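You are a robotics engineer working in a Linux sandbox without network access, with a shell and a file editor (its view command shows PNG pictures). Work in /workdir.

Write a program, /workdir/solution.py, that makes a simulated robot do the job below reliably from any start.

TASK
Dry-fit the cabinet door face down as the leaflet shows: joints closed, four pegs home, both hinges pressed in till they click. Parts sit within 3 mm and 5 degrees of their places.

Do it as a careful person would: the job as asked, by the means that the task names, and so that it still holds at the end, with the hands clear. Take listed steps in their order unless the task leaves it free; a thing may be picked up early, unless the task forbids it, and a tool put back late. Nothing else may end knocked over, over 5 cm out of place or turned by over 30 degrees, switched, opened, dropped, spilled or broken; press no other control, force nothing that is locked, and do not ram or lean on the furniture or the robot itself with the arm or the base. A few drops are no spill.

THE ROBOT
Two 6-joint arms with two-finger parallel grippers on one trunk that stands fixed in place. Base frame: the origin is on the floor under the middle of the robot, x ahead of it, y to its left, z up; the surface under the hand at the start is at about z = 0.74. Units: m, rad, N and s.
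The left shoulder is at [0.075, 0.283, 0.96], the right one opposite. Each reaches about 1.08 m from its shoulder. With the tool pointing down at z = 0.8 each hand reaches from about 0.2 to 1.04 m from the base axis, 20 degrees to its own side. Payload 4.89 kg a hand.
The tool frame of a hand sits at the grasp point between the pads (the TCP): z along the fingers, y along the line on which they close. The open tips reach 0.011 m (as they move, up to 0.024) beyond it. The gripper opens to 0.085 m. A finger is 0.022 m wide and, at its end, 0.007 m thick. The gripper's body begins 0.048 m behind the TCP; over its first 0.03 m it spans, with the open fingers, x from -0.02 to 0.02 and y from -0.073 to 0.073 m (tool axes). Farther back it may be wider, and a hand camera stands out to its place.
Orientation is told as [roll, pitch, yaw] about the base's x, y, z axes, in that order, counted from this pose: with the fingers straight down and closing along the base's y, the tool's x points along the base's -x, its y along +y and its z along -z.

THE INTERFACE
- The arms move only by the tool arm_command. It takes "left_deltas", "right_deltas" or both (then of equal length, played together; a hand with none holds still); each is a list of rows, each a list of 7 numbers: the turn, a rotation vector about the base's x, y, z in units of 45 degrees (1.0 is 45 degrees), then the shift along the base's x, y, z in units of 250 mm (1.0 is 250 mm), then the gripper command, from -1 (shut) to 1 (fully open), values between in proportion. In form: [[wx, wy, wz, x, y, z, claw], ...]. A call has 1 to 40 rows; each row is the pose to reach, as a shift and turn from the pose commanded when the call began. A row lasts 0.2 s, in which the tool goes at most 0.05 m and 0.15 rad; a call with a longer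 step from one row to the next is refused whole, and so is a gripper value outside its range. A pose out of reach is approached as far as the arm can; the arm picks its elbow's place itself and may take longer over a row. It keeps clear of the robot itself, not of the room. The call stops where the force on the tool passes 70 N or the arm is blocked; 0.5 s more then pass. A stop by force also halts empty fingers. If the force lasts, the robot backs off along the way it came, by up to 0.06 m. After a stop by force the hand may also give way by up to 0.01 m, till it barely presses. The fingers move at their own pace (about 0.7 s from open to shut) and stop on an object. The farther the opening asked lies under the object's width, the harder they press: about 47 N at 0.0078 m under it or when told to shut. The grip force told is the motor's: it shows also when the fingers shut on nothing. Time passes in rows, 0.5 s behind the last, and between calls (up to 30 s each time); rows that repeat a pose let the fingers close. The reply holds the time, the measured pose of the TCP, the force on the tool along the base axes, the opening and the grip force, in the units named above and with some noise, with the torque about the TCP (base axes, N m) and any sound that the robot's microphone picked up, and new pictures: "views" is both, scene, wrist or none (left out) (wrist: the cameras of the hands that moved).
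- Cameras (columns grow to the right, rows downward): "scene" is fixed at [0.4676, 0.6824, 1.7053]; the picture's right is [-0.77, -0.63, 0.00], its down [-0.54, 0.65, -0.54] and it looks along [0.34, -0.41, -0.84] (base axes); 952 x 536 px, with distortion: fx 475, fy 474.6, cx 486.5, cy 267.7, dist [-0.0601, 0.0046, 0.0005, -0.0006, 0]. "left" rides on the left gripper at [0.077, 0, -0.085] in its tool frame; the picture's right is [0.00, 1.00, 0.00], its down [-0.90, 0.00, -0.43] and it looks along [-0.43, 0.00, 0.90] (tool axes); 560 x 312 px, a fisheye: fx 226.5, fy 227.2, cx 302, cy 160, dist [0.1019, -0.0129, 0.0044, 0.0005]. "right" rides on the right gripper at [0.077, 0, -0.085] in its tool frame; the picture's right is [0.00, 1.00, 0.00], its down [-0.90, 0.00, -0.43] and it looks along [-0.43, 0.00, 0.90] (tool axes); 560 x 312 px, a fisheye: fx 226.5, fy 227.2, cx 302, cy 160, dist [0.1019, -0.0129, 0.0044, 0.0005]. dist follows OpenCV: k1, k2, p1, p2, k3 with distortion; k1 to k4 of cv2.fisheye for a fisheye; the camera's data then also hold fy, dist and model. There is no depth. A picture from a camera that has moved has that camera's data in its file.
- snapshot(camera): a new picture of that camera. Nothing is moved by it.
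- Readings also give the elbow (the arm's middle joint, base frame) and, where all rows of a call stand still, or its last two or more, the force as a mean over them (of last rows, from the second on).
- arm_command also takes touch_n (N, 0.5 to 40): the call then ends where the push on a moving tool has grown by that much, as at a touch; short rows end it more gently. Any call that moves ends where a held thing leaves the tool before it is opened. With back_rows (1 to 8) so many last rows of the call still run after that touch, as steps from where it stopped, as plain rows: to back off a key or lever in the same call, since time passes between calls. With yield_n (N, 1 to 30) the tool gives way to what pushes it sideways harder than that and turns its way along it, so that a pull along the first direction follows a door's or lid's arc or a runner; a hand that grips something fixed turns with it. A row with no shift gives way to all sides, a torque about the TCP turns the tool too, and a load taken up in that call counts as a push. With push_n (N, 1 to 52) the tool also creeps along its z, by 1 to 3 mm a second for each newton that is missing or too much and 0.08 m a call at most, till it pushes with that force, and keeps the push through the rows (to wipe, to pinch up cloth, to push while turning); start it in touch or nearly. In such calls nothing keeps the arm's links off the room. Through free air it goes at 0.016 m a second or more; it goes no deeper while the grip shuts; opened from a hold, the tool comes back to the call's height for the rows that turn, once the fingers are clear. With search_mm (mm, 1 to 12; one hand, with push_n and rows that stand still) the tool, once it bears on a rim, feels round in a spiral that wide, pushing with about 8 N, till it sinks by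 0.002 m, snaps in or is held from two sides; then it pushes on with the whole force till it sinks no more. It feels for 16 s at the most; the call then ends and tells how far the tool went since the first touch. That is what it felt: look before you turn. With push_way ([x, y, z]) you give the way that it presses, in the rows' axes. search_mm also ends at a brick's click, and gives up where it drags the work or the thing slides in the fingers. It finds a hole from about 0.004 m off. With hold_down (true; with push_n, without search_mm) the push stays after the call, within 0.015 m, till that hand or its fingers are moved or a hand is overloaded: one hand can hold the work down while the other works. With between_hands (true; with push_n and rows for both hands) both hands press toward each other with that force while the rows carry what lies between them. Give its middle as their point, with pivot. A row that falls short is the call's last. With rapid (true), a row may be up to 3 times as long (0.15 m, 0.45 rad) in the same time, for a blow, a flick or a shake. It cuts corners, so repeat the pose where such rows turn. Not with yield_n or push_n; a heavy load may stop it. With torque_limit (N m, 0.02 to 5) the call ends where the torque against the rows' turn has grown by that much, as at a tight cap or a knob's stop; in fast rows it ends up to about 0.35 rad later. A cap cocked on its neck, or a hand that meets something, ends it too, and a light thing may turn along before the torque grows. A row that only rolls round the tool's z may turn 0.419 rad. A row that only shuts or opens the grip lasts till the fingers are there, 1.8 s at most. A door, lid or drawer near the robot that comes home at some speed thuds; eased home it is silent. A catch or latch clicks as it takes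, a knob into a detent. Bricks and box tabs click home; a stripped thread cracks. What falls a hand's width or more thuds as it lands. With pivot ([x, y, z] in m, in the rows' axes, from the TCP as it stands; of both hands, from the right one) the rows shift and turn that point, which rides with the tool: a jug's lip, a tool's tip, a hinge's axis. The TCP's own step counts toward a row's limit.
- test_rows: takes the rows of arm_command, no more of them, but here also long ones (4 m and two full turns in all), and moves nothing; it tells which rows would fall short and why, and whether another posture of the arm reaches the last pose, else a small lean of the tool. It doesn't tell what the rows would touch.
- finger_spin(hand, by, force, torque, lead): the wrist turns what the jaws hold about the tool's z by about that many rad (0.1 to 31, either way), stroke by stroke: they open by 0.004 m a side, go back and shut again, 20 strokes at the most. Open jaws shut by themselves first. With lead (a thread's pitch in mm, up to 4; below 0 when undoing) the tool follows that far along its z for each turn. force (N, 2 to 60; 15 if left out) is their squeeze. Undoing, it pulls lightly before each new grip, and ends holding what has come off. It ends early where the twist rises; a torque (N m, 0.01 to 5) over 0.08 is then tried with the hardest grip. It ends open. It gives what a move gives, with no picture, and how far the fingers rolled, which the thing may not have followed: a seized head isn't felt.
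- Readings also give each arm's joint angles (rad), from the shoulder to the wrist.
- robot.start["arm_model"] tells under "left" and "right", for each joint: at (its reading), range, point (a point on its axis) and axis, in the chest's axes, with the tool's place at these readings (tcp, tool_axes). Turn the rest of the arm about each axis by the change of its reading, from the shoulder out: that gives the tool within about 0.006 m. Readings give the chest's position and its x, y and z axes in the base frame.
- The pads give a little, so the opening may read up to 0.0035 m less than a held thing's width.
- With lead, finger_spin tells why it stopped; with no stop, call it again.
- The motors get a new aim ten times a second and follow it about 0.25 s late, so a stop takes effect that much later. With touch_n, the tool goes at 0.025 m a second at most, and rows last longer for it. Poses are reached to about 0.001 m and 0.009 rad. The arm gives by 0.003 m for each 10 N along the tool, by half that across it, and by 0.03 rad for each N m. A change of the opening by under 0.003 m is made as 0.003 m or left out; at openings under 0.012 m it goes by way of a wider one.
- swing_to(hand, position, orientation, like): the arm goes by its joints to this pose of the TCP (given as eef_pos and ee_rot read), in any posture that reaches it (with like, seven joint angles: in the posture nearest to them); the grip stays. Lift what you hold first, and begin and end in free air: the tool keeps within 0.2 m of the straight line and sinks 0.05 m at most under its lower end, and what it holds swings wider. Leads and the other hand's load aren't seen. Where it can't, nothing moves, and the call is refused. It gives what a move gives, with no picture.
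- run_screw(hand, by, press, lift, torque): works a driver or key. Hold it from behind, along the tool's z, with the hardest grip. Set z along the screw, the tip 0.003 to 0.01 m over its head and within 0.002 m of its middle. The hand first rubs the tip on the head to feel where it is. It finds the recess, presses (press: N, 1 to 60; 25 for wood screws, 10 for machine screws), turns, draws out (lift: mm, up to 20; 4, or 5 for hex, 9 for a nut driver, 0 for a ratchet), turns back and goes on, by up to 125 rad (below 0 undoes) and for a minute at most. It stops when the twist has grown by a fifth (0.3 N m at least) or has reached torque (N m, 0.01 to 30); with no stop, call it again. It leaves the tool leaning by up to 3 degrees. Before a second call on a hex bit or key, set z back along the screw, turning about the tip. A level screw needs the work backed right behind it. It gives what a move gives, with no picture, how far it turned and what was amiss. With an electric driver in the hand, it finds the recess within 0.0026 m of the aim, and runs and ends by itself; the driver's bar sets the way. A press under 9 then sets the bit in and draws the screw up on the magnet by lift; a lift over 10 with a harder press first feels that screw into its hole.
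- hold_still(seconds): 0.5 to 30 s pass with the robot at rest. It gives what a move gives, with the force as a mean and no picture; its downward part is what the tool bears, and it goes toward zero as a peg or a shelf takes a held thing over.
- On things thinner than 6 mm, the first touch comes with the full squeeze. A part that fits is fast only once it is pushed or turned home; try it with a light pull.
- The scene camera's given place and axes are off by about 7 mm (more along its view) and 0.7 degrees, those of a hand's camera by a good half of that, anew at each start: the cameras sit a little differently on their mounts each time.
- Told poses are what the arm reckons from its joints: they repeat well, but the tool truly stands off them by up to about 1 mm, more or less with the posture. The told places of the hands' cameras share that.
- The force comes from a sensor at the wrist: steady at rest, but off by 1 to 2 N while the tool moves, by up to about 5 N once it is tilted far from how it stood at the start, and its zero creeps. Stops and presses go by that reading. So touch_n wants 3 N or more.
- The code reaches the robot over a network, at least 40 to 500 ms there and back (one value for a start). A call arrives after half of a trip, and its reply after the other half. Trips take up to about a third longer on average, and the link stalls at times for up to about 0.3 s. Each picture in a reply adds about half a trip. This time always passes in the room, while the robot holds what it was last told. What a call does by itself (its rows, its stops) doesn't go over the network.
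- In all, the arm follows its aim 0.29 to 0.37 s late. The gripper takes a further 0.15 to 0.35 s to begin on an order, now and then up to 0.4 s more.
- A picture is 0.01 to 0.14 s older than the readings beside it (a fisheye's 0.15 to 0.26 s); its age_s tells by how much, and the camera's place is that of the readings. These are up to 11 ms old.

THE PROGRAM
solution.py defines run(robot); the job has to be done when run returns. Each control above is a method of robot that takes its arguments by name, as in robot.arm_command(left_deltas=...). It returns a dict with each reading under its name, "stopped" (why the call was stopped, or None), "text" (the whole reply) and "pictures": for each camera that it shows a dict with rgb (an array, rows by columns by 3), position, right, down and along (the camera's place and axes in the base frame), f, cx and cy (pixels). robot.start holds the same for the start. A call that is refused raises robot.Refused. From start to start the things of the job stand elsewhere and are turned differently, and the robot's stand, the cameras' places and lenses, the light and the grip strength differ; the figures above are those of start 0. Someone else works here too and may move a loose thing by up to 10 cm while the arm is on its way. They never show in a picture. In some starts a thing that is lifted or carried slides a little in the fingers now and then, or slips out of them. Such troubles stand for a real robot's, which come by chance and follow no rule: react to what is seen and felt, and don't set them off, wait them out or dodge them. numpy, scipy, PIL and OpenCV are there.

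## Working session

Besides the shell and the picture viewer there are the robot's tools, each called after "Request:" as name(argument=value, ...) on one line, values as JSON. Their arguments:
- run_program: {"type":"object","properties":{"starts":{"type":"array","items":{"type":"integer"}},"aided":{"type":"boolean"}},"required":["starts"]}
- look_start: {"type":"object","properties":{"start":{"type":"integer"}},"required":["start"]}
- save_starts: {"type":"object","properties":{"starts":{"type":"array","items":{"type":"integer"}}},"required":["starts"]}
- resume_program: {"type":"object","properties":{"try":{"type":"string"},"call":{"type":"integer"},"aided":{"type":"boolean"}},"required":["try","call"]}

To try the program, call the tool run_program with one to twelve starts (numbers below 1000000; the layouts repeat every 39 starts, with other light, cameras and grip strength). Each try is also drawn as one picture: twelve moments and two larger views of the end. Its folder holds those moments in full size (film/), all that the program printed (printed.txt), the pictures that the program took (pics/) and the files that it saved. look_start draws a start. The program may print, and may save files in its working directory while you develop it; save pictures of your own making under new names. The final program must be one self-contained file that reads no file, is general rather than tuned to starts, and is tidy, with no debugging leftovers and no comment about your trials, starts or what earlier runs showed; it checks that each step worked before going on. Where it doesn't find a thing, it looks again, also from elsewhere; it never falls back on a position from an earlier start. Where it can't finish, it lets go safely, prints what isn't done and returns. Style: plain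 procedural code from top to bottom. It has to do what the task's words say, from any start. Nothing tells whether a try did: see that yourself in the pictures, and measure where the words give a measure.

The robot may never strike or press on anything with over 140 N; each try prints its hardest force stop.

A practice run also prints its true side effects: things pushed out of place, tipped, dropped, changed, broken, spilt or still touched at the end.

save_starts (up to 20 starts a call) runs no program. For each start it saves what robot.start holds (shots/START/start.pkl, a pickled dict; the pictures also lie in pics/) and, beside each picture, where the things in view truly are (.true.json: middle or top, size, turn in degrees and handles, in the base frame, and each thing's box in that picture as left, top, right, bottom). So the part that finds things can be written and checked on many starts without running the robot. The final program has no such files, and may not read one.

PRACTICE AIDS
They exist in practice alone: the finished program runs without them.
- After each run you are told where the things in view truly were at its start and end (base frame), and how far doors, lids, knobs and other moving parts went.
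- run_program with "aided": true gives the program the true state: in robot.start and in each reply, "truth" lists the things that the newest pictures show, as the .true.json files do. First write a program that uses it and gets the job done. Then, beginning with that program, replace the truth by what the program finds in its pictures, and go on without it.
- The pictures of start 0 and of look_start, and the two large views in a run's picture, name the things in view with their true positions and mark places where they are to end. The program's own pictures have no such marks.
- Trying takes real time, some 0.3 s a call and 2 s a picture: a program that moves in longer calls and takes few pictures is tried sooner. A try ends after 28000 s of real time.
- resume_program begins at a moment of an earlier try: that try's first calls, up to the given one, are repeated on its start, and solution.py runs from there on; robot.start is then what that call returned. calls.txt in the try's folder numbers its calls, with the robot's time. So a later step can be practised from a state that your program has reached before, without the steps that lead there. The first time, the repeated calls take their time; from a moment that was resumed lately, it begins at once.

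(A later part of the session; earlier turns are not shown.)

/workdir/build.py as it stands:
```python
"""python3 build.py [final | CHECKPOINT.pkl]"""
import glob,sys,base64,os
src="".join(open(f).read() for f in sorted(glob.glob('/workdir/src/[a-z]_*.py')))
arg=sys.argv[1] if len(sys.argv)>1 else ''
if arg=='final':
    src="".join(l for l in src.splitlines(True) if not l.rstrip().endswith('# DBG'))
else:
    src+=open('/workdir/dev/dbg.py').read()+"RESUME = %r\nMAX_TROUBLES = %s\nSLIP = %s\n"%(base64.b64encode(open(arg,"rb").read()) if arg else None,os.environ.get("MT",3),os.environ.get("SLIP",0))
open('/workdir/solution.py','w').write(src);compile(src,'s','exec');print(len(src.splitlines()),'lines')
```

```bash
cd /workdir; cat src/f_find.py src/g_handle.py
```

```text
# ---------------------------------------------------------------- looking for the parts

AREA = (0.53, -0.62), (1.17, 0.86)
ENOUGH = {"hinge stile": 0.6, "plain stile": 0.7, "rail": 0.7, "plank": 0.8, "hinge": 0.6, "peg": 0.6}


def of_kind(kind, placed):
    return [part for part in parts if part["kind"] == kind and part["placed"] == placed]


def overview():
    """Pictures of the whole table, each time from a little elsewhere."""
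    swing = (0, 1, -1)[state["overviews"] % 3]
    state["overviews"] += 1
    views = []
    for hand, lanes in (("left", (0.66, 0.43, 0.19)), ("right", (-0.06, -0.25, -0.44))):
        use(hand)
        state[hand] = 0.085
        for x, y in [(0.66, y) for y in lanes] + [(0.82, y) for y in lanes[::-1]]:
            fly(hand, frame([x, y + 0.04 * swing, 1.02], 20 * DEG * swing, -5 * DEG * (x > 0.7)) @ DOWN)
            views.append(picture(hand))
    return views


def view_of(hand, point, yaw=0, distance=0.2):
    """A picture of a point from above, or from as nearly above as the hand can get."""
    inward = unit(([0.06, 0.42 * SIDE[hand], 0] - point) * [1, 1, 0])
    poses, costs = [], []
    for pitch in (0, -10, -20, -30):
        for pull in np.arange(0, 0.3, 0.02):
            T = frame(point + pull * inward, yaw * DEG, pitch * DEG) @ DOWN
            poses.append(T @ frame(distance * np.array([0.43, 0, -0.9]) - [0.077, 0, -0.085]))
            costs.append(pull / 0.03 - pitch / 20)
    state[hand] = 0.085
    costs += strain(hand, np.array(poses), room_map(), hand_points(0.085))
    travel(hand, poses[costs.argmin()])
    return picture(hand)


def find_leaflet(views):
    """Where the sheet stands behind the fence, by its white margins."""
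    y, up = np.meshgrid(np.arange(-0.12, 0.12, CELL), np.linspace(0.006, 0.06, 7))
    score = 0
    for view in views:
        for side in (-1, 1):
            white = []
            for out in (0.205, 0.215):
                pixels = project(view, apply(state["place"], np.dstack([0.069 + up / 2, y + side * out, up - 0.028])))
                rgb = sample(view["image"], pixels) + 8
                white.append(np.where(sample(view["room"], pixels) > 3, rgb[..., 2] / rgb[..., 0], np.nan))
            score = score + np.nan_to_num(np.clip(white[0] - white[1], -0.15, 0.15)).sum(0)
    return state["place"] @ frame(y[0, np.convolve(score, np.ones(5), "same").argmax()] * Y)


def find_door():
    """Find the hinge stile at the fence, and set both hand cameras right by it."""
    views = overview()
    places = spot(["hinge stile"], views, *AREA)["hinge stile"]
    if not len(places):
        raise Trouble("the hinge stile is not to be seen")
    x, y, yaw = places[0]
    state["place"] = frame([x, y, BOARD + 0.019], wrap(2 * yaw) / 2)
    state["leaflet"] = find_leaflet(views)
    for hand in ("right", "left"):
        own = [view_of(hand, state["place"][:3, 3], yaw, distance)
               for yaw, distance in ((70, 0.26), (0, 0.26), (0, 0.18), (-70, 0.26))]
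        own.append(view_of(hand, state["place"][:3, 3], -120 * SIDE[hand], 0.26))
        own += [view for view in views if view["hand"] == hand]
        stile = {"kind": "hinge stile", "pose": state["place"], "placed": True}
        told = mounts[hand]
        fit([stile], own, (12, 8, 8, 5, 5, 3, 2, 1.5), give=1e-5, calibrate=True)
        fit([stile, {"kind": "pads", "pose": np.eye(4)}], own, give=1e-5, calibrate=True)
        log("calibrated", hand, stile["pose"][:3, 3], agreement(stile, own), (inverse(told) @ mounts[hand])[:3, 3])  # DBG
        if agreement(stile, own)[0] < ENOUGH["hinge stile"]:
            mounts[hand] = told
            raise Trouble("the hinge stile is not to be seen clearly")
    state["place"] = stile["pose"]
    state["leaflet"] = find_leaflet(views)
    log("leaflet", offset_mm(state["place"], state["leaflet"]))  # DBG
    parts.append(dict(stile, home=True, place=np.eye(4)))
    survey(views)


def taken(kind, points):
    """Whether points of a part of this kind would lie in one that is known, or on the leaflet."""
    x, y, _ = apply(inverse(state["leaflet"]), np.mean(points, axis=0))
    rivals = [part for part in parts if part["kind"] == kind or (part["kind"] in WOOD and kind != "hinge")]
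    return (x > 0.055 and abs(y) < 0.215) or any(inside(part, points, 0.001).mean() > 0.15 for part in rivals)


def identify(views):
    """Find all parts that are not yet placed."""
    parts[:] = [part for part in parts if part["placed"]]
    wanted = [kind for kind in COUNT if len(of_kind(kind, True)) < COUNT[kind]]
    shapes = {"hinge": ["hinge", "standing hinge"], "peg": ["peg", "lying peg"]}
    places = spot([shape for kind in wanted if kind != "peg" for shape in shapes.get(kind, [kind])], views, *AREA)
    if "peg" in wanted:
        places |= spot(["lying peg"], views, *AREA, BOARD + 0.006)
        places["peg"] = [(*T[:2, 3], 0) for T in state["holder"]]
        places["peg"] += list(spot_pegs(views, *apply(state["place"], [(-0.29, -0.6, 0), (0.04, 0.6, 0)])[:, :2]))
    for kind in wanted:
        missing, found = COUNT[kind] - len(of_kind(kind, True)), []
        for shape in shapes.get(kind, [kind]):
            height = BOARD + (0.023 if shape == "lying peg" else 0.01)
            free = [place for place in places[shape] if not taken(kind, [(*place[:2], height)])]
            found += [recognise(kind, guesses(shape, *place), views)
                      for place in free[:50 if shape == "peg" else missing + 3]]
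        found.sort(key=lambda part: 0.15 * doubts(part) - part["score"])
        log("candidates", kind, [round(part["score"], 2) for part in found[:7]])  # DBG
        for part in found:
            if part["score"] > ENOUGH[kind] and len(of_kind(kind, False)) < missing:
                if not taken(kind, apply(part["pose"], body(kind) * 0.6)):
                    if kind == "rail" and groove_evidence(part, views) < 0:
                        part["pose"] = part["pose"] @ HALF_TURN
                    parts.append(part)
                    log("found", describe(part))  # DBG


def doubts(part):
    """How often a close look has not shown such a part at this place."""
    return sum(kind == part["kind"] and np.linalg.norm(at - part["pose"][:3, 3]) < 0.015 for kind, at in state["missed"])


def survey(views=()):
    """Find the loose parts afresh, looking again from elsewhere while any is missing."""
    views = list(views) or overview()
    for looks_left in (2, 1, 0):
        identify(views)
        if len(parts) == sum(COUNT.values()) or not looks_left:
            break
        views = overview() + views[:12]
    holes = [frame(peg["pose"][:3, 3], yaw_of(state["place"])) for peg in of_kind("peg", False)
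             if peg["sunk"] and peg["score"] > 0.72]
    state["holder"] = max(holes, state["holder"], key=len)


def confirm(part, views):
    """Measure a loose part anew in close views. Tells whether it lay as it was thought to."""
    kind, before = part["kind"], part["pose"]
    poses = [before]
    if kind == "hinge" and lean_of(before) > 1:  # from afar, it may seem to lie on another side
        poses += guesses(kind, *before[:2, 3], np.arctan2(-before[1, 2], -before[0, 2]))
    found = recognise(kind, poses, views)
    if found["score"] < ENOUGH[kind] + 0.12:
        shifts = lattice((-0.008, -0.008, 0), (0.008, 0.008, 0), 0.009)[::2] * (2 if kind in WOOD else 0.7)
        found = recognise(kind, poses + [shifted(before, by) for by in shifts], views)
    log("confirm", kind, round(found["score"], 2), describe(found), "moved", offset_mm(before, found.get("pose", before)))  # DBG
    if found["score"] < ENOUGH[kind]:
        state["missed"].append((kind, before[:3, 3]))
        raise Trouble("a %s is not where it was" % kind)
    part["pose"] = found["pose"]
    if kind == "rail": log("groove", groove_evidence(part, views))  # DBG
    if kind == "rail" and groove_evidence(part, views) < -0.05:
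        part["pose"] = part["pose"] @ HALF_TURN
    return np.linalg.norm(apply(part["pose"], body(kind)) - apply(before, body(kind)), axis=1).max() < 0.008


def remeasure(part, views):
    """Measure a part of the door anew in close views."""
    before, best = part["pose"], (0, part["pose"])
    for reaches in ((4, 3, 2, 1.5), (10, 6, 4, 2, 1.5), (18, 12, 8, 5, 3, 2, 1.5)):
        part["pose"] = before
        fit([part], views, reaches, give=1e-5)
        share, count = agreement(part, views)
        log("remeasure", part["kind"], round(share, 2), count, "moved", offset_mm(before, part["pose"]))  # DBG
        if share > best[0] + 0.03 and count > 20:
            best = share, part["pose"]
        if best[0] > 0.88:
            break
    part["pose"] = best[1] if best[0] > 0.6 else before
    if best[0] <= 0.6:
        raise Trouble("the %s is not where it was" % part["kind"])


# ---------------------------------------------------------------- taking and leaving parts

ZONE = (-0.275, -0.16, -0.03), (0.03, 0.16, 0.03)  # what the assembly needs, from the door's place


def check_hold(hand, part):
    off = readings[hand + "_width"] - width(part["kind"], part["grasp"])
    if abs(off) > (0.006 if part["kind"] == "hinge" else 0.0035):
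        raise Trouble("the %s hand does not hold the %s" % (hand, part["kind"]))


def close_on(hand, part, grasp):
    """Come down on a part that has just been measured, and grip it."""
    goal = part["pose"] @ grasp
    state[hand] = opening_for(part["kind"], grasp)
    if miss(hand, backed(goal, 0.09)) > 0.012:
        travel(hand, backed(goal, 0.07))
    move(hand, backed(goal, 0.028), 0.03)
    if move(hand, goal, 0.004, touch_n=7):
        raise Trouble("a finger met something beside the %s" % part["kind"])
    grip(hand, 0)
    off = inverse(goal) @ tool(hand)  # the jaws set the part right only across their pads
    part["grasp"] = grasp @ frame(off[:3, 3] * [1, 0, 1], 0, turn_vector(off[:3, :3])[1])
    check_hold(hand, part)


def take(part, leg):
    """Look at a part closely and lift it, unless it lies otherwise than was planned for."""
    hand, part["pose"] = leg["hand"], leg["from"]
    log("take", describe(part), hand, "cost", round(leg["cost"], 1), "tool", describe_tool(leg["from"] @ leg["grasp"]), "->", describe_tool(leg["to"] @ leg["grasp"]), leg["last"])  # DBG
    state[hand] = opening_for(part["kind"], leg["grasp"])
    above, room, views = backed(part["pose"] @ leg["grasp"], 0.09), room_map(), []
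    sides = np.array([[above @ frame(side * by * Y) for by in (0.125, 0.1, 0.075, 0.05)] for side in (-1, 1)])
    costs = strain(hand, sides, room, hand_points(state[hand])) + [0, 0.5, 1.5, 3]
    for side in costs.min(1).argsort()[:1 if part["kind"] in WOOD else 2]:
        if np.isfinite(costs[side].min()):
            travel(hand, sides[side, costs[side].argmin()])
            views.append(picture(hand))
    travel(hand, above)
    views.append(picture(hand))
    if not confirm(part, views):
        return False
    close_on(hand, part, leg["grasp"])
    state["held"] = part
    nudge(hand, 0.03 * Z, 0.015)
    check_hold(hand, part)
    return True


def let_go(hand):
    if miss(hand, aims[hand]) > 0.0015:  # stop pressing first
        move(hand, tool(hand), 0.01)
    grip(hand, min(0.085, readings[hand + "_width"] + 0.011))
    state["held"] = None
    move(hand, backed(aims[hand], 0.07), 0.025)


def lower(hand, part, pose):
    """Carry a part over a pose and ease it down. Tells whether it got there."""
    goal = pose @ part["grasp"]
    travel(hand, shifted(goal, 0.025 * Z), part)
    if part["kind"] not in WOOD: picture(hand)  # DBG
    check_hold(hand, part)
    move(hand, goal, 0.003, touch_n=5)
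    check_hold(hand, part)
    return tool(hand)[2, 3] < goal[2, 3] + (0.014 if part["kind"] == "hinge" else 0.008)


def bring(part, targets, extra=0, but_last=False):
    """Bring a part to one of the targets; with but_last, give the last leg instead of going it."""
    for other in list(parts):
        higher = middle(other)[2] > middle(part)[2] + 0.001
        if higher and not other["placed"] and inside(part, apply(other["pose"], body(other["kind"])), 0.004).any():
            put_aside(other)
    for _ in range(6):
        leg = plan(part, targets, extra)
        if not np.isfinite(leg["cost"]):
            raise Trouble("there is no way to move the %s" % part["kind"])
        if leg["last"] and but_last:
            return leg
        if take(part, leg):
            if not lower(leg["hand"], part, leg["to"]):
                raise Trouble("something lies where the %s is to go" % part["kind"])
            part["pose"] = leg["to"]
            let_go(leg["hand"])
            if leg["last"]:
                return leg
    raise Trouble("the %s does not get to its place" % part["kind"])


def middle(part):
    return apply(part["pose"], body(part["kind"])).mean(0)


def put_aside(part):
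    spots, costs = free_spots(part, room_map(part, [(state["place"], ZONE)]))
    if not len(spots):
        raise Trouble("there is no room to put the %s aside" % part["kind"])
    bring(part, spots, costs)


def clear(box, but):
    """Put aside what lies in a box, the part that is easiest to get at first."""
    while lying_in(box, but):
        put_aside(min(lying_in(box, but), key=awkwardness))


def awkwardness(part):
    return grasp_costs(part["kind"], [part["pose"]], room_map(part)).min()


def lying_in(box, but):
    """The loose parts, but for one, that reach into a box given from the door's place."""
    def reaches_in(part):
        q = apply(inverse(state["place"]) @ part["pose"], body(part["kind"]))
        return ((q > box[0]) & (q < box[1])).all(1).any()
    return [part for part in parts if part is not but and not part["placed"] and reaches_in(part)]


def recover():
    """Put back what a hand still holds, and get the hand free."""
    hand, part = state["working"], state["held"]
    if part and readings[hand + "_width"] > 0.004:
        try:
            nudge(hand, 0.02 * Z, 0.015)
            lower(hand, part, part["pose"])
        except Trouble:
            nudge(hand, -0.15 * Z, 0.004, touch_n=5)
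    if hand:
        let_go(hand)
```

```bash
cd /workdir; cat src/h_steps.py src/z_run.py; cat dev/dbg.py
```

```text
# ---------------------------------------------------------------- the frame and the planks

RAIL_X, RAIL_Y, PLAIN_X = -0.101, 0.125, -0.202  # places in the door, from the hinge stile
PLANK_Z = -0.0004


def give_up(what):
    print("Not done:", what)


def hinge_stile():
    return of_kind("hinge stile", True)[0]


def door():
    return hinge_stile()["pose"]


def door_views(hand, points, distance=0.2):
    return [view_of(hand, apply(door(), [x, y, 0]), distance=distance) for x, y in points]


def along_door(T, by):
    return shifted(T, state["place"][:3, :3] @ by)


def ahead(hand, goal):
    """How far the tool still has to go towards the fence to be at a pose."""
    return (goal[:3, 3] - tool(hand)[:3, 3]) @ state["place"][:3, 0]


def loose(kind):
    if not of_kind(kind, False):
        raise Trouble("no %s is to be seen" % kind)
    return of_kind(kind, False)


def handier(pose):
    """The hand that reaches a pose of the tool more easily."""
    return min(SIDE, key=lambda hand: posture(hand, pose)[0] - 0.04 * (hand == state["working"]))


def dip(hand, pose, opening):
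    """Bring empty fingers down to a pose beside a part."""
    state[hand] = opening
    travel(hand, shifted(pose, 0.03 * Z))
    if move(hand, pose, 0.004, touch_n=7):
        raise Trouble("a finger met something beside the door")


def free_end(rail):
    return apply(rail["pose"], [0, 0.09 * np.sign(rail["place"][1, 3]), 0])


def mouth():
    """The door's frame as the free ends of the two rails give it."""
    rails = of_kind("rail", True)
    yaw = np.mean([yaw_of(rail["pose"] @ inverse(rail["place"])) for rail in rails])
    return frame(np.mean([free_end(rail) for rail in rails], axis=0), yaw) @ frame([0.09 - RAIL_X, 0, 0])


def square_rails(hand):
    """Where the rails are not parallel, swing them right by their free tenons. Tells whether they were."""
    rails = of_kind("rail", True)
    apart = np.linalg.norm(free_end(rails[0]) - free_end(rails[1]))
    log("rail ends apart", round(apart * 1000, 1), [(apply(inverse(door()), free_end(r)) * 1000).round(1) for r in rails])  # DBG
    if abs(apart - 2 * RAIL_Y) < 0.001:
        return True
    for rail in rails:
        y = rail["place"][1, 3]
        if abs(apply(inverse(door()), free_end(rail))[1] - y) > 0.0005:
            pose = door() @ frame([RAIL_X - 0.093, y, fingertip(0.03) - 0.015]) @ DOWN
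            dip(hand, pose, 0.042)
            line_up(hand, pose, np.zeros(3))
            grip(hand, 0.028)
            let_go(hand)
    return False


def upright_grasp(part, poses):
    """The hand and the upright grasp in the middle that do best for all these poses of a part."""
    costs = grasp_costs(part["kind"], poses, room_map(part))[0]
    grasps = GRASPS[part["kind"]][0]
    stretch = np.array([posture(hand, poses[-1] @ grasps)[0] for hand in SIDE])
    costs = costs + 100 * np.maximum(0, stretch - 0.77) + 20 * (abs(grasps[:, 1, 3]) > 0.001)
    h, g = np.unravel_index(costs.argmin(), costs.shape)
    return list(SIDE)[h], grasps[g]


def advance(hand, goal, step):
    """Go on towards the fence till the tool is abreast of a pose, or gets no farther."""
    for _ in range(4):
        before = ahead(hand, goal)
        stopped = move(hand, along_door(aims[hand], [before, 0, 0]), step, touch_n=5)
        if not stopped or before - ahead(hand, goal) < 0.001 or ahead(hand, goal) < 0.0015:
            break


def slide_in(hand, part, grasp, home, entry, short):
    """Grip a part that lies behind its joint and slide it in till it is short of home by so
    much. It enters the joint at the distance entry from home."""
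    close_on(hand, part, grasp)
    goal, behind = home @ part["grasp"], part["pose"] @ part["grasp"]
    front = home[:3, 3] + (0.1 if part["kind"] == "rail" else 0.025) * state["place"][:3, 0]
    lift = 0 if part["kind"] == "plank" else 0.0004
    for sideways, up in ((0, 0), (0, -0.0005), (0.0007, 0), (-0.0007, 0), (0, 0.0006), (0.0015, 0), (-0.0015, 0)):
        end = along_door(goal, [0, sideways, lift + up])
        start = along_door(end, [-entry - 0.004, 0, 0])
        nudge(hand, (start[2, 3] - aims[hand][2, 3]) * Z, 0.004)
        if move(hand, start, 0.004, touch_n=7):
            move(hand, start, 0.002, touch_n=7)
        line_up(hand, start, apply(inverse(goal), front))
        check_hold(hand, part)
        advance(hand, along_door(end, [0.01 - entry, 0, 0]), 0.0008)
        log("slid", part["kind"], sideways, up, "in by", round((entry - ahead(hand, goal)) * 1000, 1), "F", force(hand))  # DBG
        if ahead(hand, goal) < entry - 0.007:
            part.update(pose=along_door(home, [-entry, 0, 0]), placed=True, home=False)
            if entry - short > 0.03:
                advance(hand, along_door(end, [-short, 0, 0]), 0.003)
            elif short <= 0:
                advance(hand, along_door(end, [-short, 0, 0]), 0.001)
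            part["pose"] = along_door(home, [-ahead(hand, goal), 0, 0])
            log("slid on, left", round(ahead(hand, goal) * 1000, 1), "F", force(hand))  # DBG
            return let_go(hand)
        move(hand, along_door(aims[hand], [ahead(hand, start), 0, 0]), 0.003)
    move(hand, behind, 0.004, touch_n=6)
    raise Trouble("the %s does not enter its joint" % part["kind"])


def astray(part):
    """How far the two ends of a wooden part are from their places, in the door's axes."""
    ends = [(0, s * WOOD[part["kind"]][0], 0) for s in (-1, 1)]
    return apply(inverse(state["place"]) @ part["pose"], ends) - apply(part["place"], ends)


def push(part, firmly):
    """Push a part that has entered its joint home with the flanks of the fingers."""
    opening, rear = (0.012, 0.104) if part["kind"] == "rail" else (0.085, 0.025)
    home = state["place"] @ frame(astray(part)[:, 1].mean() * Y) @ part["place"]
    behind = frame([-rear - 0.011, 0, fingertip(opening) - 0.011]) @ DOWN
    now, goal = (frame(T[:3, 3], yaw_of(state["place"])) @ behind for T in (part["pose"], home))
    hand = handier(goal)
    dip(hand, along_door(now, [-0.006, 0, 0]), opening)
    if not move(hand, along_door(goal, [-0.003, 0, 0]), 0.002, touch_n=firmly):
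        move(hand, along_door(goal, [0.004, 0, 0]), 0.0005, touch_n=firmly)
    log("pushed", part["kind"], "left", offset_mm(goal, tool(hand)), "F", force(hand))  # DBG
    part["pose"] = along_door(home, [-max(0, ahead(hand, goal)), 0, 0])
    back = along_door(aims[hand], [-0.005, 0, 0])
    follow(hand, [back, back, shifted(back, 0.025 * Z), shifted(back, 0.05 * Z)])


def close_joint(part):
    """Look whether a wooden part is home, and push it on while it is not."""
    x, y = part["place"][:2, 3]
    points = [(x - 0.04, 0.5 * y), (-0.05, 0.9 * y)] if y else [(x + 0.02, -0.06), (x + 0.02, 0.06)]
    if not y and x < -0.12:
        points.append((-0.04, 0))
    ends = [(0, s * WOOD[part["kind"]][0], 0) for s in (-1, 1)]
    for firmly in (5, 6.5, 8, None):
        views = door_views(state["working"], points)
        remeasure(hinge_stile(), views)
        remeasure(part, views)
        gaps = apply(part["place"], ends) - apply(inverse(door()) @ part["pose"], ends)
        log("gap", part["kind"], (gaps[:, :2].T * 1000).round(1).tolist(), "door", offset_mm(state["place"], door()))  # DBG
        if abs(gaps[:, 0]).max() < (0.0012 if firmly else 0.002):
            part["home"] = True
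            return
        if firmly:
            push(part, firmly)
    raise Trouble("the joint of the %s does not close" % part["kind"])


def fit_rail():
    lanes = {side: ((-0.265, side * RAIL_Y - 0.05, -0.03), (0, side * RAIL_Y + 0.05, 0.03)) for side in (-1, 1)}
    for rail in of_kind("rail", True):
        del lanes[np.sign(rail["place"][1, 3])]
    places = {side: frame([RAIL_X, side * RAIL_Y, 0], side * 90 * DEG) for side in lanes}
    stages = {side: along_door(door() @ places[side], [-0.042, 0, 0]) for side in lanes}
    rail, side = min(((rail, side) for rail in loose("rail") for side in lanes),
                     key=lambda c: len(lying_in(lanes[c[1]], c[0])) + np.linalg.norm(middle(c[0]) - stages[c[1]][:3, 3]))
    rail["place"] = places[side]
    clear(lanes[side], rail)
    for _ in range(3):
        bring(rail, [stages[side]])
        hand, grasp = upright_grasp(rail, [rail["pose"], door() @ rail["place"]])
        views = door_views(hand, [(-0.05, 0.11 * side), (-0.13, 0.01 * side)])
        remeasure(hinge_stile(), views)
        if confirm(rail, views):
            return slide_in(hand, rail, grasp, door() @ rail["place"], 0.028, -0.001)
    raise Trouble("the rail does not stay where it is laid")


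def fit_across(kind, place, stage_x, entry, short):
    """Fit a plank between the rails or the plain stile onto them."""
    part = min(loose(kind), key=lambda part: len(lying_in(ZONE, part)) + np.linalg.norm(middle(part) - door()[:3, 3]))
    part["place"] = place
    clear(ZONE, part)
    stage = flat(door() @ frame([stage_x, 0, 0], yaw_of(place)), BOARD + WOOD[kind][2])
    for _ in range(3):
        bring(part, likes(kind, stage))
        part["pose"] = stage
        hand, grasp = upright_grasp(part, [stage, along_door(door() @ place, [-short, 0, 0])])
        for tries_left in (2, 1, 0):
            views = door_views(hand, [(-0.18, -0.07), (-0.18, 0.07)])
            for rail in of_kind("rail", True):
                remeasure(rail, views)
            staged = confirm(part, views)
            if not staged or not tries_left or square_rails(hand):
                break
        if staged:
            slide_in(hand, part, grasp, mouth() @ place, entry, short)
            return push(part, 4)
    raise Trouble("the %s does not stay where it is laid" % kind)


def fit_plank():
    x = -0.05 * (len(of_kind("plank", True)) + 1)
    fit_across("plank", frame([x, 0, PLANK_Z]), -0.24, x - PLAIN_X, 0.018)


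def fit_plain_stile():
    fit_across("plain stile", frame([PLAIN_X, 0, 0], np.pi), -0.25, 0.028, 0.016)


def straighten_door():
    """Look whether the door has crept, and push it back to the fence and, by a rail, along it."""
    stiles = [hinge_stile()] + of_kind("plain stile", True)
    for tries_left in (4, 3, 2, 1, 0):
        views = door_views(state["working"], [(-0.04, -0.07), (-0.17, 0), (-0.04, 0.07)])
        for stile in stiles:
            remeasure(stile, views)
        offs = np.array([astray(stile) for stile in stiles])
        along = offs[..., 1].mean(1)
        off = max(along, key=abs)
        log("door off", (offs[..., :2].T * 1000).round(1).tolist())  # DBG
        if offs[..., 0].min() > -0.001 and abs(off) < 0.0016:
            return
        if tries_left and abs(off) >= 0.0016:
            side = np.sign(off)
            x = RAIL_X + np.clip(30 * side * (along[0] - along[1]), -0.06, 0.06)
            clear(((x - 0.05, side * 0.19 - 0.04, -0.03), (x + 0.05, side * 0.19 + 0.04, 0.03)), None)
            goal = state["place"] @ frame([x, side * 0.1565, fingertip(0) - 0.011]) @ DOWN
            hand = handier(goal)
            dip(hand, along_door(goal, [0, off + side * 0.008, 0]), 0)
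            move(hand, along_door(goal, [0, -0.0004 * side * (4 - tries_left), 0]), 0.0008, touch_n=8)
            back = along_door(aims[hand], [0, side * 0.005, 0])
            follow(hand, [back, back, shifted(back, 0.025 * Z), shifted(back, 0.05 * Z)])
        elif tries_left:
            clear(((-0.28, -0.09, -0.03), (-0.2, 0.09, 0.03)), None)
            push(stiles[1], 9 - tries_left)
    if abs(offs).max() > 0.0025:
        give_up("the door is not back in its place")


# ---------------------------------------------------------------- pegs and hinges

TRIES = [(0, 0), (0, 0), (1, 0), (-1, 0), (0, 1), (0, -1), (2, 0), (-2, 0), (1, 1), (-1, -1), (1, -1), (-1, 1)]


def fetch_for(part, stile, place):
    """Measure a hole of a stile, take the part for it, and hold it over the hole."""
    kind = part["kind"]
    for tries_left in (3, 2, 1, 0):
        leg = bring(part, likes(kind, stile["pose"] @ place), but_last=True)
        hand, seat = leg["hand"], inverse(stile["pose"]) @ leg["to"]
        x, y, _ = apply(inverse(door()) @ stile["pose"], place[:3, 3])
        remeasure(stile, door_views(hand, [(x, 0.3 * y), (x, y)], 0.18))
        if tries_left == 3 and astray(stile)[:, 0].min() < -0.0015:
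            straighten_door()
        elif take(part, leg):
            part.update(stile=stile, place=seat)
            travel(hand, shifted(stile["pose"] @ seat @ part["grasp"], 0.035 * Z), part)
            return hand
    raise Trouble("the %s does not stay where it is" % kind)


def look_at_load(hand, part):
    """Measure where an upright part sits in the fingers."""
    check_hold(hand, part)
    view, pose = picture(hand), tool(hand) @ inverse(part["grasp"])
    seen = dict(part, pose=pose, sunk=0)
    fit([seen], [view], (6, 3, 2, 1.5), give=1e-5)
    share, count = agreement(seen, [view])
    by, across = (seen["pose"] - pose)[:3, 3], tool(hand)[:3, 1]
    if unit(camera(view)[:3, 3] - pose[:3, 3])[2] < 0.5:  # from so low, height and distance look alike
        by = across * (by @ across)
    log("in hand", part["kind"], round(share, 2), count, (by @ tool(hand)[:3, :3] * 1000).round(1))  # DBG
    if share > 0.65 and count > 5:
        part["grasp"] = inverse(shifted(pose, by - across * np.clip(by @ across, -0.0004, 0.0004))) @ tool(hand)


def height_over(hand, goal):
    return tool(hand)[2, 3] - goal[2, 3]


def enter(hand, part, depth):
    """Lower a held part into its hole of this depth. Where it meets the rim, lift it and try anew."""
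    home = part["stile"]["pose"] @ part["place"]
    tip = apply(inverse(home), apply(part["stile"]["pose"], part["place"][:3, 3] * [1, 1, 0]) - depth * Z)
    for x, y in TRIES:
        if not x and not y:
            look_at_load(hand, part)
        goal = along_door(home, [0.0012 * x, 0.0012 * y, 0]) @ part["grasp"]
        over = shifted(goal, (depth + 0.004) * Z)
        if not move(hand, over, 0.004, touch_n=6):
            line_up(hand, over, apply(inverse(part["grasp"]), tip))
            nudge(hand, -0.01 * Z, 0.0008, touch_n=5)
        log("entered", part["kind"], x, y, round((depth - height_over(hand, goal)) * 1000, 1), "F", force(hand))  # DBG
        press(hand, 10, lambda: height_over(hand, goal) < depth - 0.004)
        check_hold(hand, part)
        early = height_over(hand, goal) - depth
        if early < -0.003:
            part.update(pose=home, placed=True, home=False)
            state["held"] = None
            return goal
        if early > 0.0005:  # it hangs lower in the fingers than it did
            part["grasp"] = shifted(part["grasp"], early * Z)
        move(hand, shifted(tool(hand), 0.008 * Z), 0.004)
    raise Trouble("the hole for the %s is not to be found" % part["kind"])


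def press(hand, most, done):
    """Press straight down step by step, till done says so or the force is at its most."""
    for _ in range(16):
        if done() or force(hand)[2] > most:
            break
        step = np.clip(0.0005 * (most - force(hand)[2]), 0.002, 0.005)
        if nudge(hand, np.r_[0.0001 * force(hand)[:2], -step], 0.002):
            break
        log("press", tool(hand)[:3, 3], "F", force(hand), state["sounds"])  # DBG


def clicked():
    return "snap" in state["sounds"] or "click" in state["sounds"]


def seat(hand, part, goal, most):
    """Press a hinge till it clicks, or a peg till the tool is at goal, and let go."""
    if part["kind"] == "hinge":
        press(hand, most, clicked)
        part["home"] = clicked()
    else:
        press(hand, 13, lambda: False)
        press(hand, most, lambda: height_over(hand, goal) < 0.0005)
        part["home"] = -0.002 < height_over(hand, goal) < (0.0018 if most > 13 else 0.0007)
    log(part["kind"], "at", offset_mm(goal, tool(hand)), part["home"])  # DBG
    let_go(hand)
    picture(hand)  # DBG


def press_on_top(part):
    """Press a peg or a hinge that is in its hole, but not home, with the shut fingers."""
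    top = apply(part["pose"], [0, 0, 0.02] if part["kind"] == "peg" else [0.0035, 0, 0.039])
    poses, costs = [], []
    for pitch in (0, -10, -20, -30):
        for yaw in (0, -30, 30):
            corner = [0.011 * (pitch < 0), 0, fingertip(0)]
            poses.append(frame(top, yaw * DEG, pitch * DEG) @ DOWN @ frame(-np.array(corner)))
            costs.append(-pitch / 10)
    costs = [costs + strain(hand, np.array(poses), room_map(part), hand_points(0)) for hand in SIDE]
    h, best = np.unravel_index(np.argmin(costs), np.shape(costs))
    hand, goal = list(SIDE)[h], poses[best]
    state[hand] = 0
    travel(hand, shifted(goal, 0.025 * Z))
    if not move(hand, shifted(goal, -0.005 * Z), 0.0015, touch_n=5):
        parts.remove(part)
        raise Trouble("the %s is not in its hole" % part["kind"])
    seat(hand, part, goal, 56)
    if not part["home"]:
        give_up("a %s is not home" % part["kind"])
        part["home"] = True


def fit_peg():
    holes = [(stile, frame([-0.013, y, 0.004])) for stile in [hinge_stile()] + of_kind("plain stile", True)
             for y in (-RAIL_Y, RAIL_Y)]
    stile, place = next((stile, place) for stile, place in holes if not any(
        inside(peg, apply(stile["pose"], place[:3, 3]), 0.01) for peg in of_kind("peg", True)))
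    peg = min(loose("peg"), key=lambda peg: plan(peg, likes("peg", stile["pose"] @ place), relays=False)["cost"])
    hand = fetch_for(peg, stile, place)
    seat(hand, peg, enter(hand, peg, 0.016), 13)


def fit_hinge():
    taken_y = [hinge["place"][1, 3] for hinge in of_kind("hinge", True)]
    place = frame([0.0025, -taken_y[0] if taken_y else -0.07, 0.027])
    hinge = min(loose("hinge"), key=awkwardness)
    hand = fetch_for(hinge, hinge_stile(), place)
    state["sounds"] = ""
    seat(hand, hinge, enter(hand, hinge, 0.012), 56)


# ---------------------------------------------------------------- the job

FITS = {"hinge stile": find_door, "rail": fit_rail, "plank": fit_plank,
        "plain stile": fit_plain_stile, "peg": fit_peg, "hinge": fit_hinge}
MOST_TROUBLES = 14


def fit_all(kind):
    """Fit the parts of one kind, and see that each is home before the next."""
    while True:
        checkpoint(kind)  # DBG
        for part in of_kind(kind, True):
            if not part["home"]:
                (close_joint if kind in WOOD else press_on_top)(part)
        if len(of_kind(kind, True)) == COUNT[kind]:
            return
        FITS[kind]()


def run(robot):
    robot = slippery(robot)  # DBG
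    readings.update(robot.start)
    aims.update({hand: tool(hand) for hand in SIDE})
    state.update(robot=robot, left=0.085, right=0.085, working="right", held=None, holder=[], missed=[], overviews=0, sounds="")
    restore()  # DBG
    steps = ["hinge stile", "rail", "plank", "plain stile", "door", "peg", "hinge", "door"]
    steps = steps[state.get("step", 0):]  # DBG
    troubles, lost = 0, False
    while steps and troubles <= MOST_TROUBLES:
        state["step"] = 8 - len(steps) + (len(steps) > 1 and steps[0] == "door" and steps[1] == "hinge")  # DBG
        try:
            if lost and parts:
                survey()
            lost = False
            if steps[0] == "door":
                straighten_door()
            else:
                fit_all(steps[0])
            steps.pop(0)
        except (Trouble, robot.Refused) as trouble:
            print("Setback:", trouble)
            log("TROUBLE", trouble)  # DBG
            troubles, lost = troubles + 1, True
            if steps[0] in ("peg", "hinge"):
                steps.insert(0, "door")
            if troubles > MAX_TROUBLES: troubles = 99  # DBG
            try:
                recover()
            except (Trouble, robot.Refused):
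                grip(state["working"], 0.085)
    try:
        park(state["working"])
    except (Trouble, robot.Refused) as trouble:
        print("Setback:", trouble)
    if steps:
        print("Not done:", ", ".join(dict.fromkeys(steps)))


# DEBUG HELPERS
import pickle, time, base64
np.set_printoptions(precision=4, suppress=True, linewidth=200)
CALLS = [0]
TRACE = open("trace.txt", "w")
def log(*a):
    s = " ".join(str(x) for x in a).replace("np.float64", "")
    TRACE.write("## [%d %.0fs] %s\n" % (CALLS[0], readings.get("clock", 0), s)); TRACE.flush()
def trace(hand, reply, n, options):
    CALLS[0] += 1
    TRACE.write("%d %.1f %s n=%d %s e=%s p=%s r=%s F=%s w=%.4f %s %s\n" % (CALLS[0], reply["clock"], hand[0], n, options or "", ((tool(hand) - aims[hand])[:3, 3] * 1000).round(1), reply[hand + "_eef_pos"], reply[hand + "_ee_rot"], reply[hand + "_contact_force"], reply[hand + "_width"], (reply["stopped"] or "").replace("the force on the tool changed by as much as was asked; the commanded pose is now the measured one", "touch")[:130], reply.get("heard", ""))); TRACE.flush()
    if reply.get("heard"): log("HEARD", reply["heard"])
    if reply["stopped"] and "as much as was asked" not in reply["stopped"]: log("STOPPED", reply["stopped"])
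def keep(hand, shot):
    CALLS[0] += 1
    pic = dict(shot); pic["rgb"] = cv2.imencode(".png", shot["rgb"], [cv2.IMWRITE_PNG_COMPRESSION, 1])[1]
    pickle.dump(dict(pic=pic, h=hand, rd={k: v for k, v in readings.items() if k.startswith(hand)}, mounts=dict(mounts), parts=parts, place=state.get("place"), state={k: v for k, v in state.items() if k != "robot"}), open("v%04d.pkl" % CALLS[0], "wb"))
def describe(part):
    if "pose" not in part: return part["kind"]
    T = part["pose"]; return "%s %s yaw %.1f lean %.1f" % (part["kind"], T[:3, 3], yaw_of(T) / DEG, lean_of(T) / DEG)
def describe_tool(T):
    return "%s %s" % (T[:3, 3].round(3), Rotation.from_matrix((T @ DOWN)[:3, :3]).as_euler("xyz", degrees=True).round())
def offset_mm(a, b):
    return "%s %.2fdeg" % (((b[:3, 3] - a[:3, 3]) * 1000).round(1), turn_vector(b[:3, :3] @ a[:3, :3].T)[2] / DEG)
def checkpoint(kind):
    log("==== step", kind, "cpu", round(time.process_time()))
    pickle.dump(dict(parts=parts, mounts=mounts, state={k: v for k, v in state.items() if k != "robot"}, aims=aims, calls=CALLS[0]), open("ck%04d.pkl" % CALLS[0], "wb"))
def restore():
    if RESUME:
        d = pickle.loads(base64.b64decode(RESUME)); parts[:] = d["parts"]; mounts.update(d["mounts"]); state.update(d["state"]); CALLS[0] = d["calls"]; aims.update(d["aims"])
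class Slippery:
    """lets go of what is carried now and then"""
    def __init__(s, robot, rate):
        s.r, s.rate, s.start, s.Refused, s.left = robot, rate, robot.start, robot.Refused, 6
        s.rng = np.random.default_rng(int(robot.start["pictures"]["left"]["rgb"].sum()) % 100000)
    def snapshot(s, **k): return s.r.snapshot(**k)
    def arm_command(s, **k):
        h = "left" if "left_deltas" in k else "right"; rows = [list(r) for r in k[h + "_deltas"]]; part = state["held"]
        if not part or not s.left or state[h] > 0 or "touch_n" in k or force(h)[2] > 3 or s.rng.random() > 1 - (1 - s.rate) ** len(rows): return s.r.arm_command(**k)
        s.left -= 1; at = int(s.rng.integers(len(rows))); rows = rows[:at + 3]
        for r in rows[at:]: r[6] = 2 * (readings[h + "_width"] + 0.007) / 0.085 - 1
        reply = dict(s.r.arm_command(**{h + "_deltas": rows})); reply["stopped"] = "injected: the held thing left the tool"; log("INJECT", part["kind"], at, len(rows))
        return reply
def slippery(robot): return Slippery(robot, SLIP) if SLIP else robot
```

```bash
cd /workdir; df -h . | tail -1; du -sh runs; MT=12 SLIP=0.013 python3 build.py; python3 dev/mock.py 7 2>&1 | tail -3
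```

```text
/dev/vda        252G  4.2G   77G   6% /
2.6G	runs
1718 lines
    take hinge [0.963 0.422 0.756] yaw -98.3 lean 107.0 left cost 12.7 tool [0.96  0.429 0.778] [  9.  -3. -98.] -> [0.627 0.436 0.782] [ 20.   0. -60.] False
7 takes 17 maxcost 12.7 calls 338 rows 2452 pics 98 cpu 51
```

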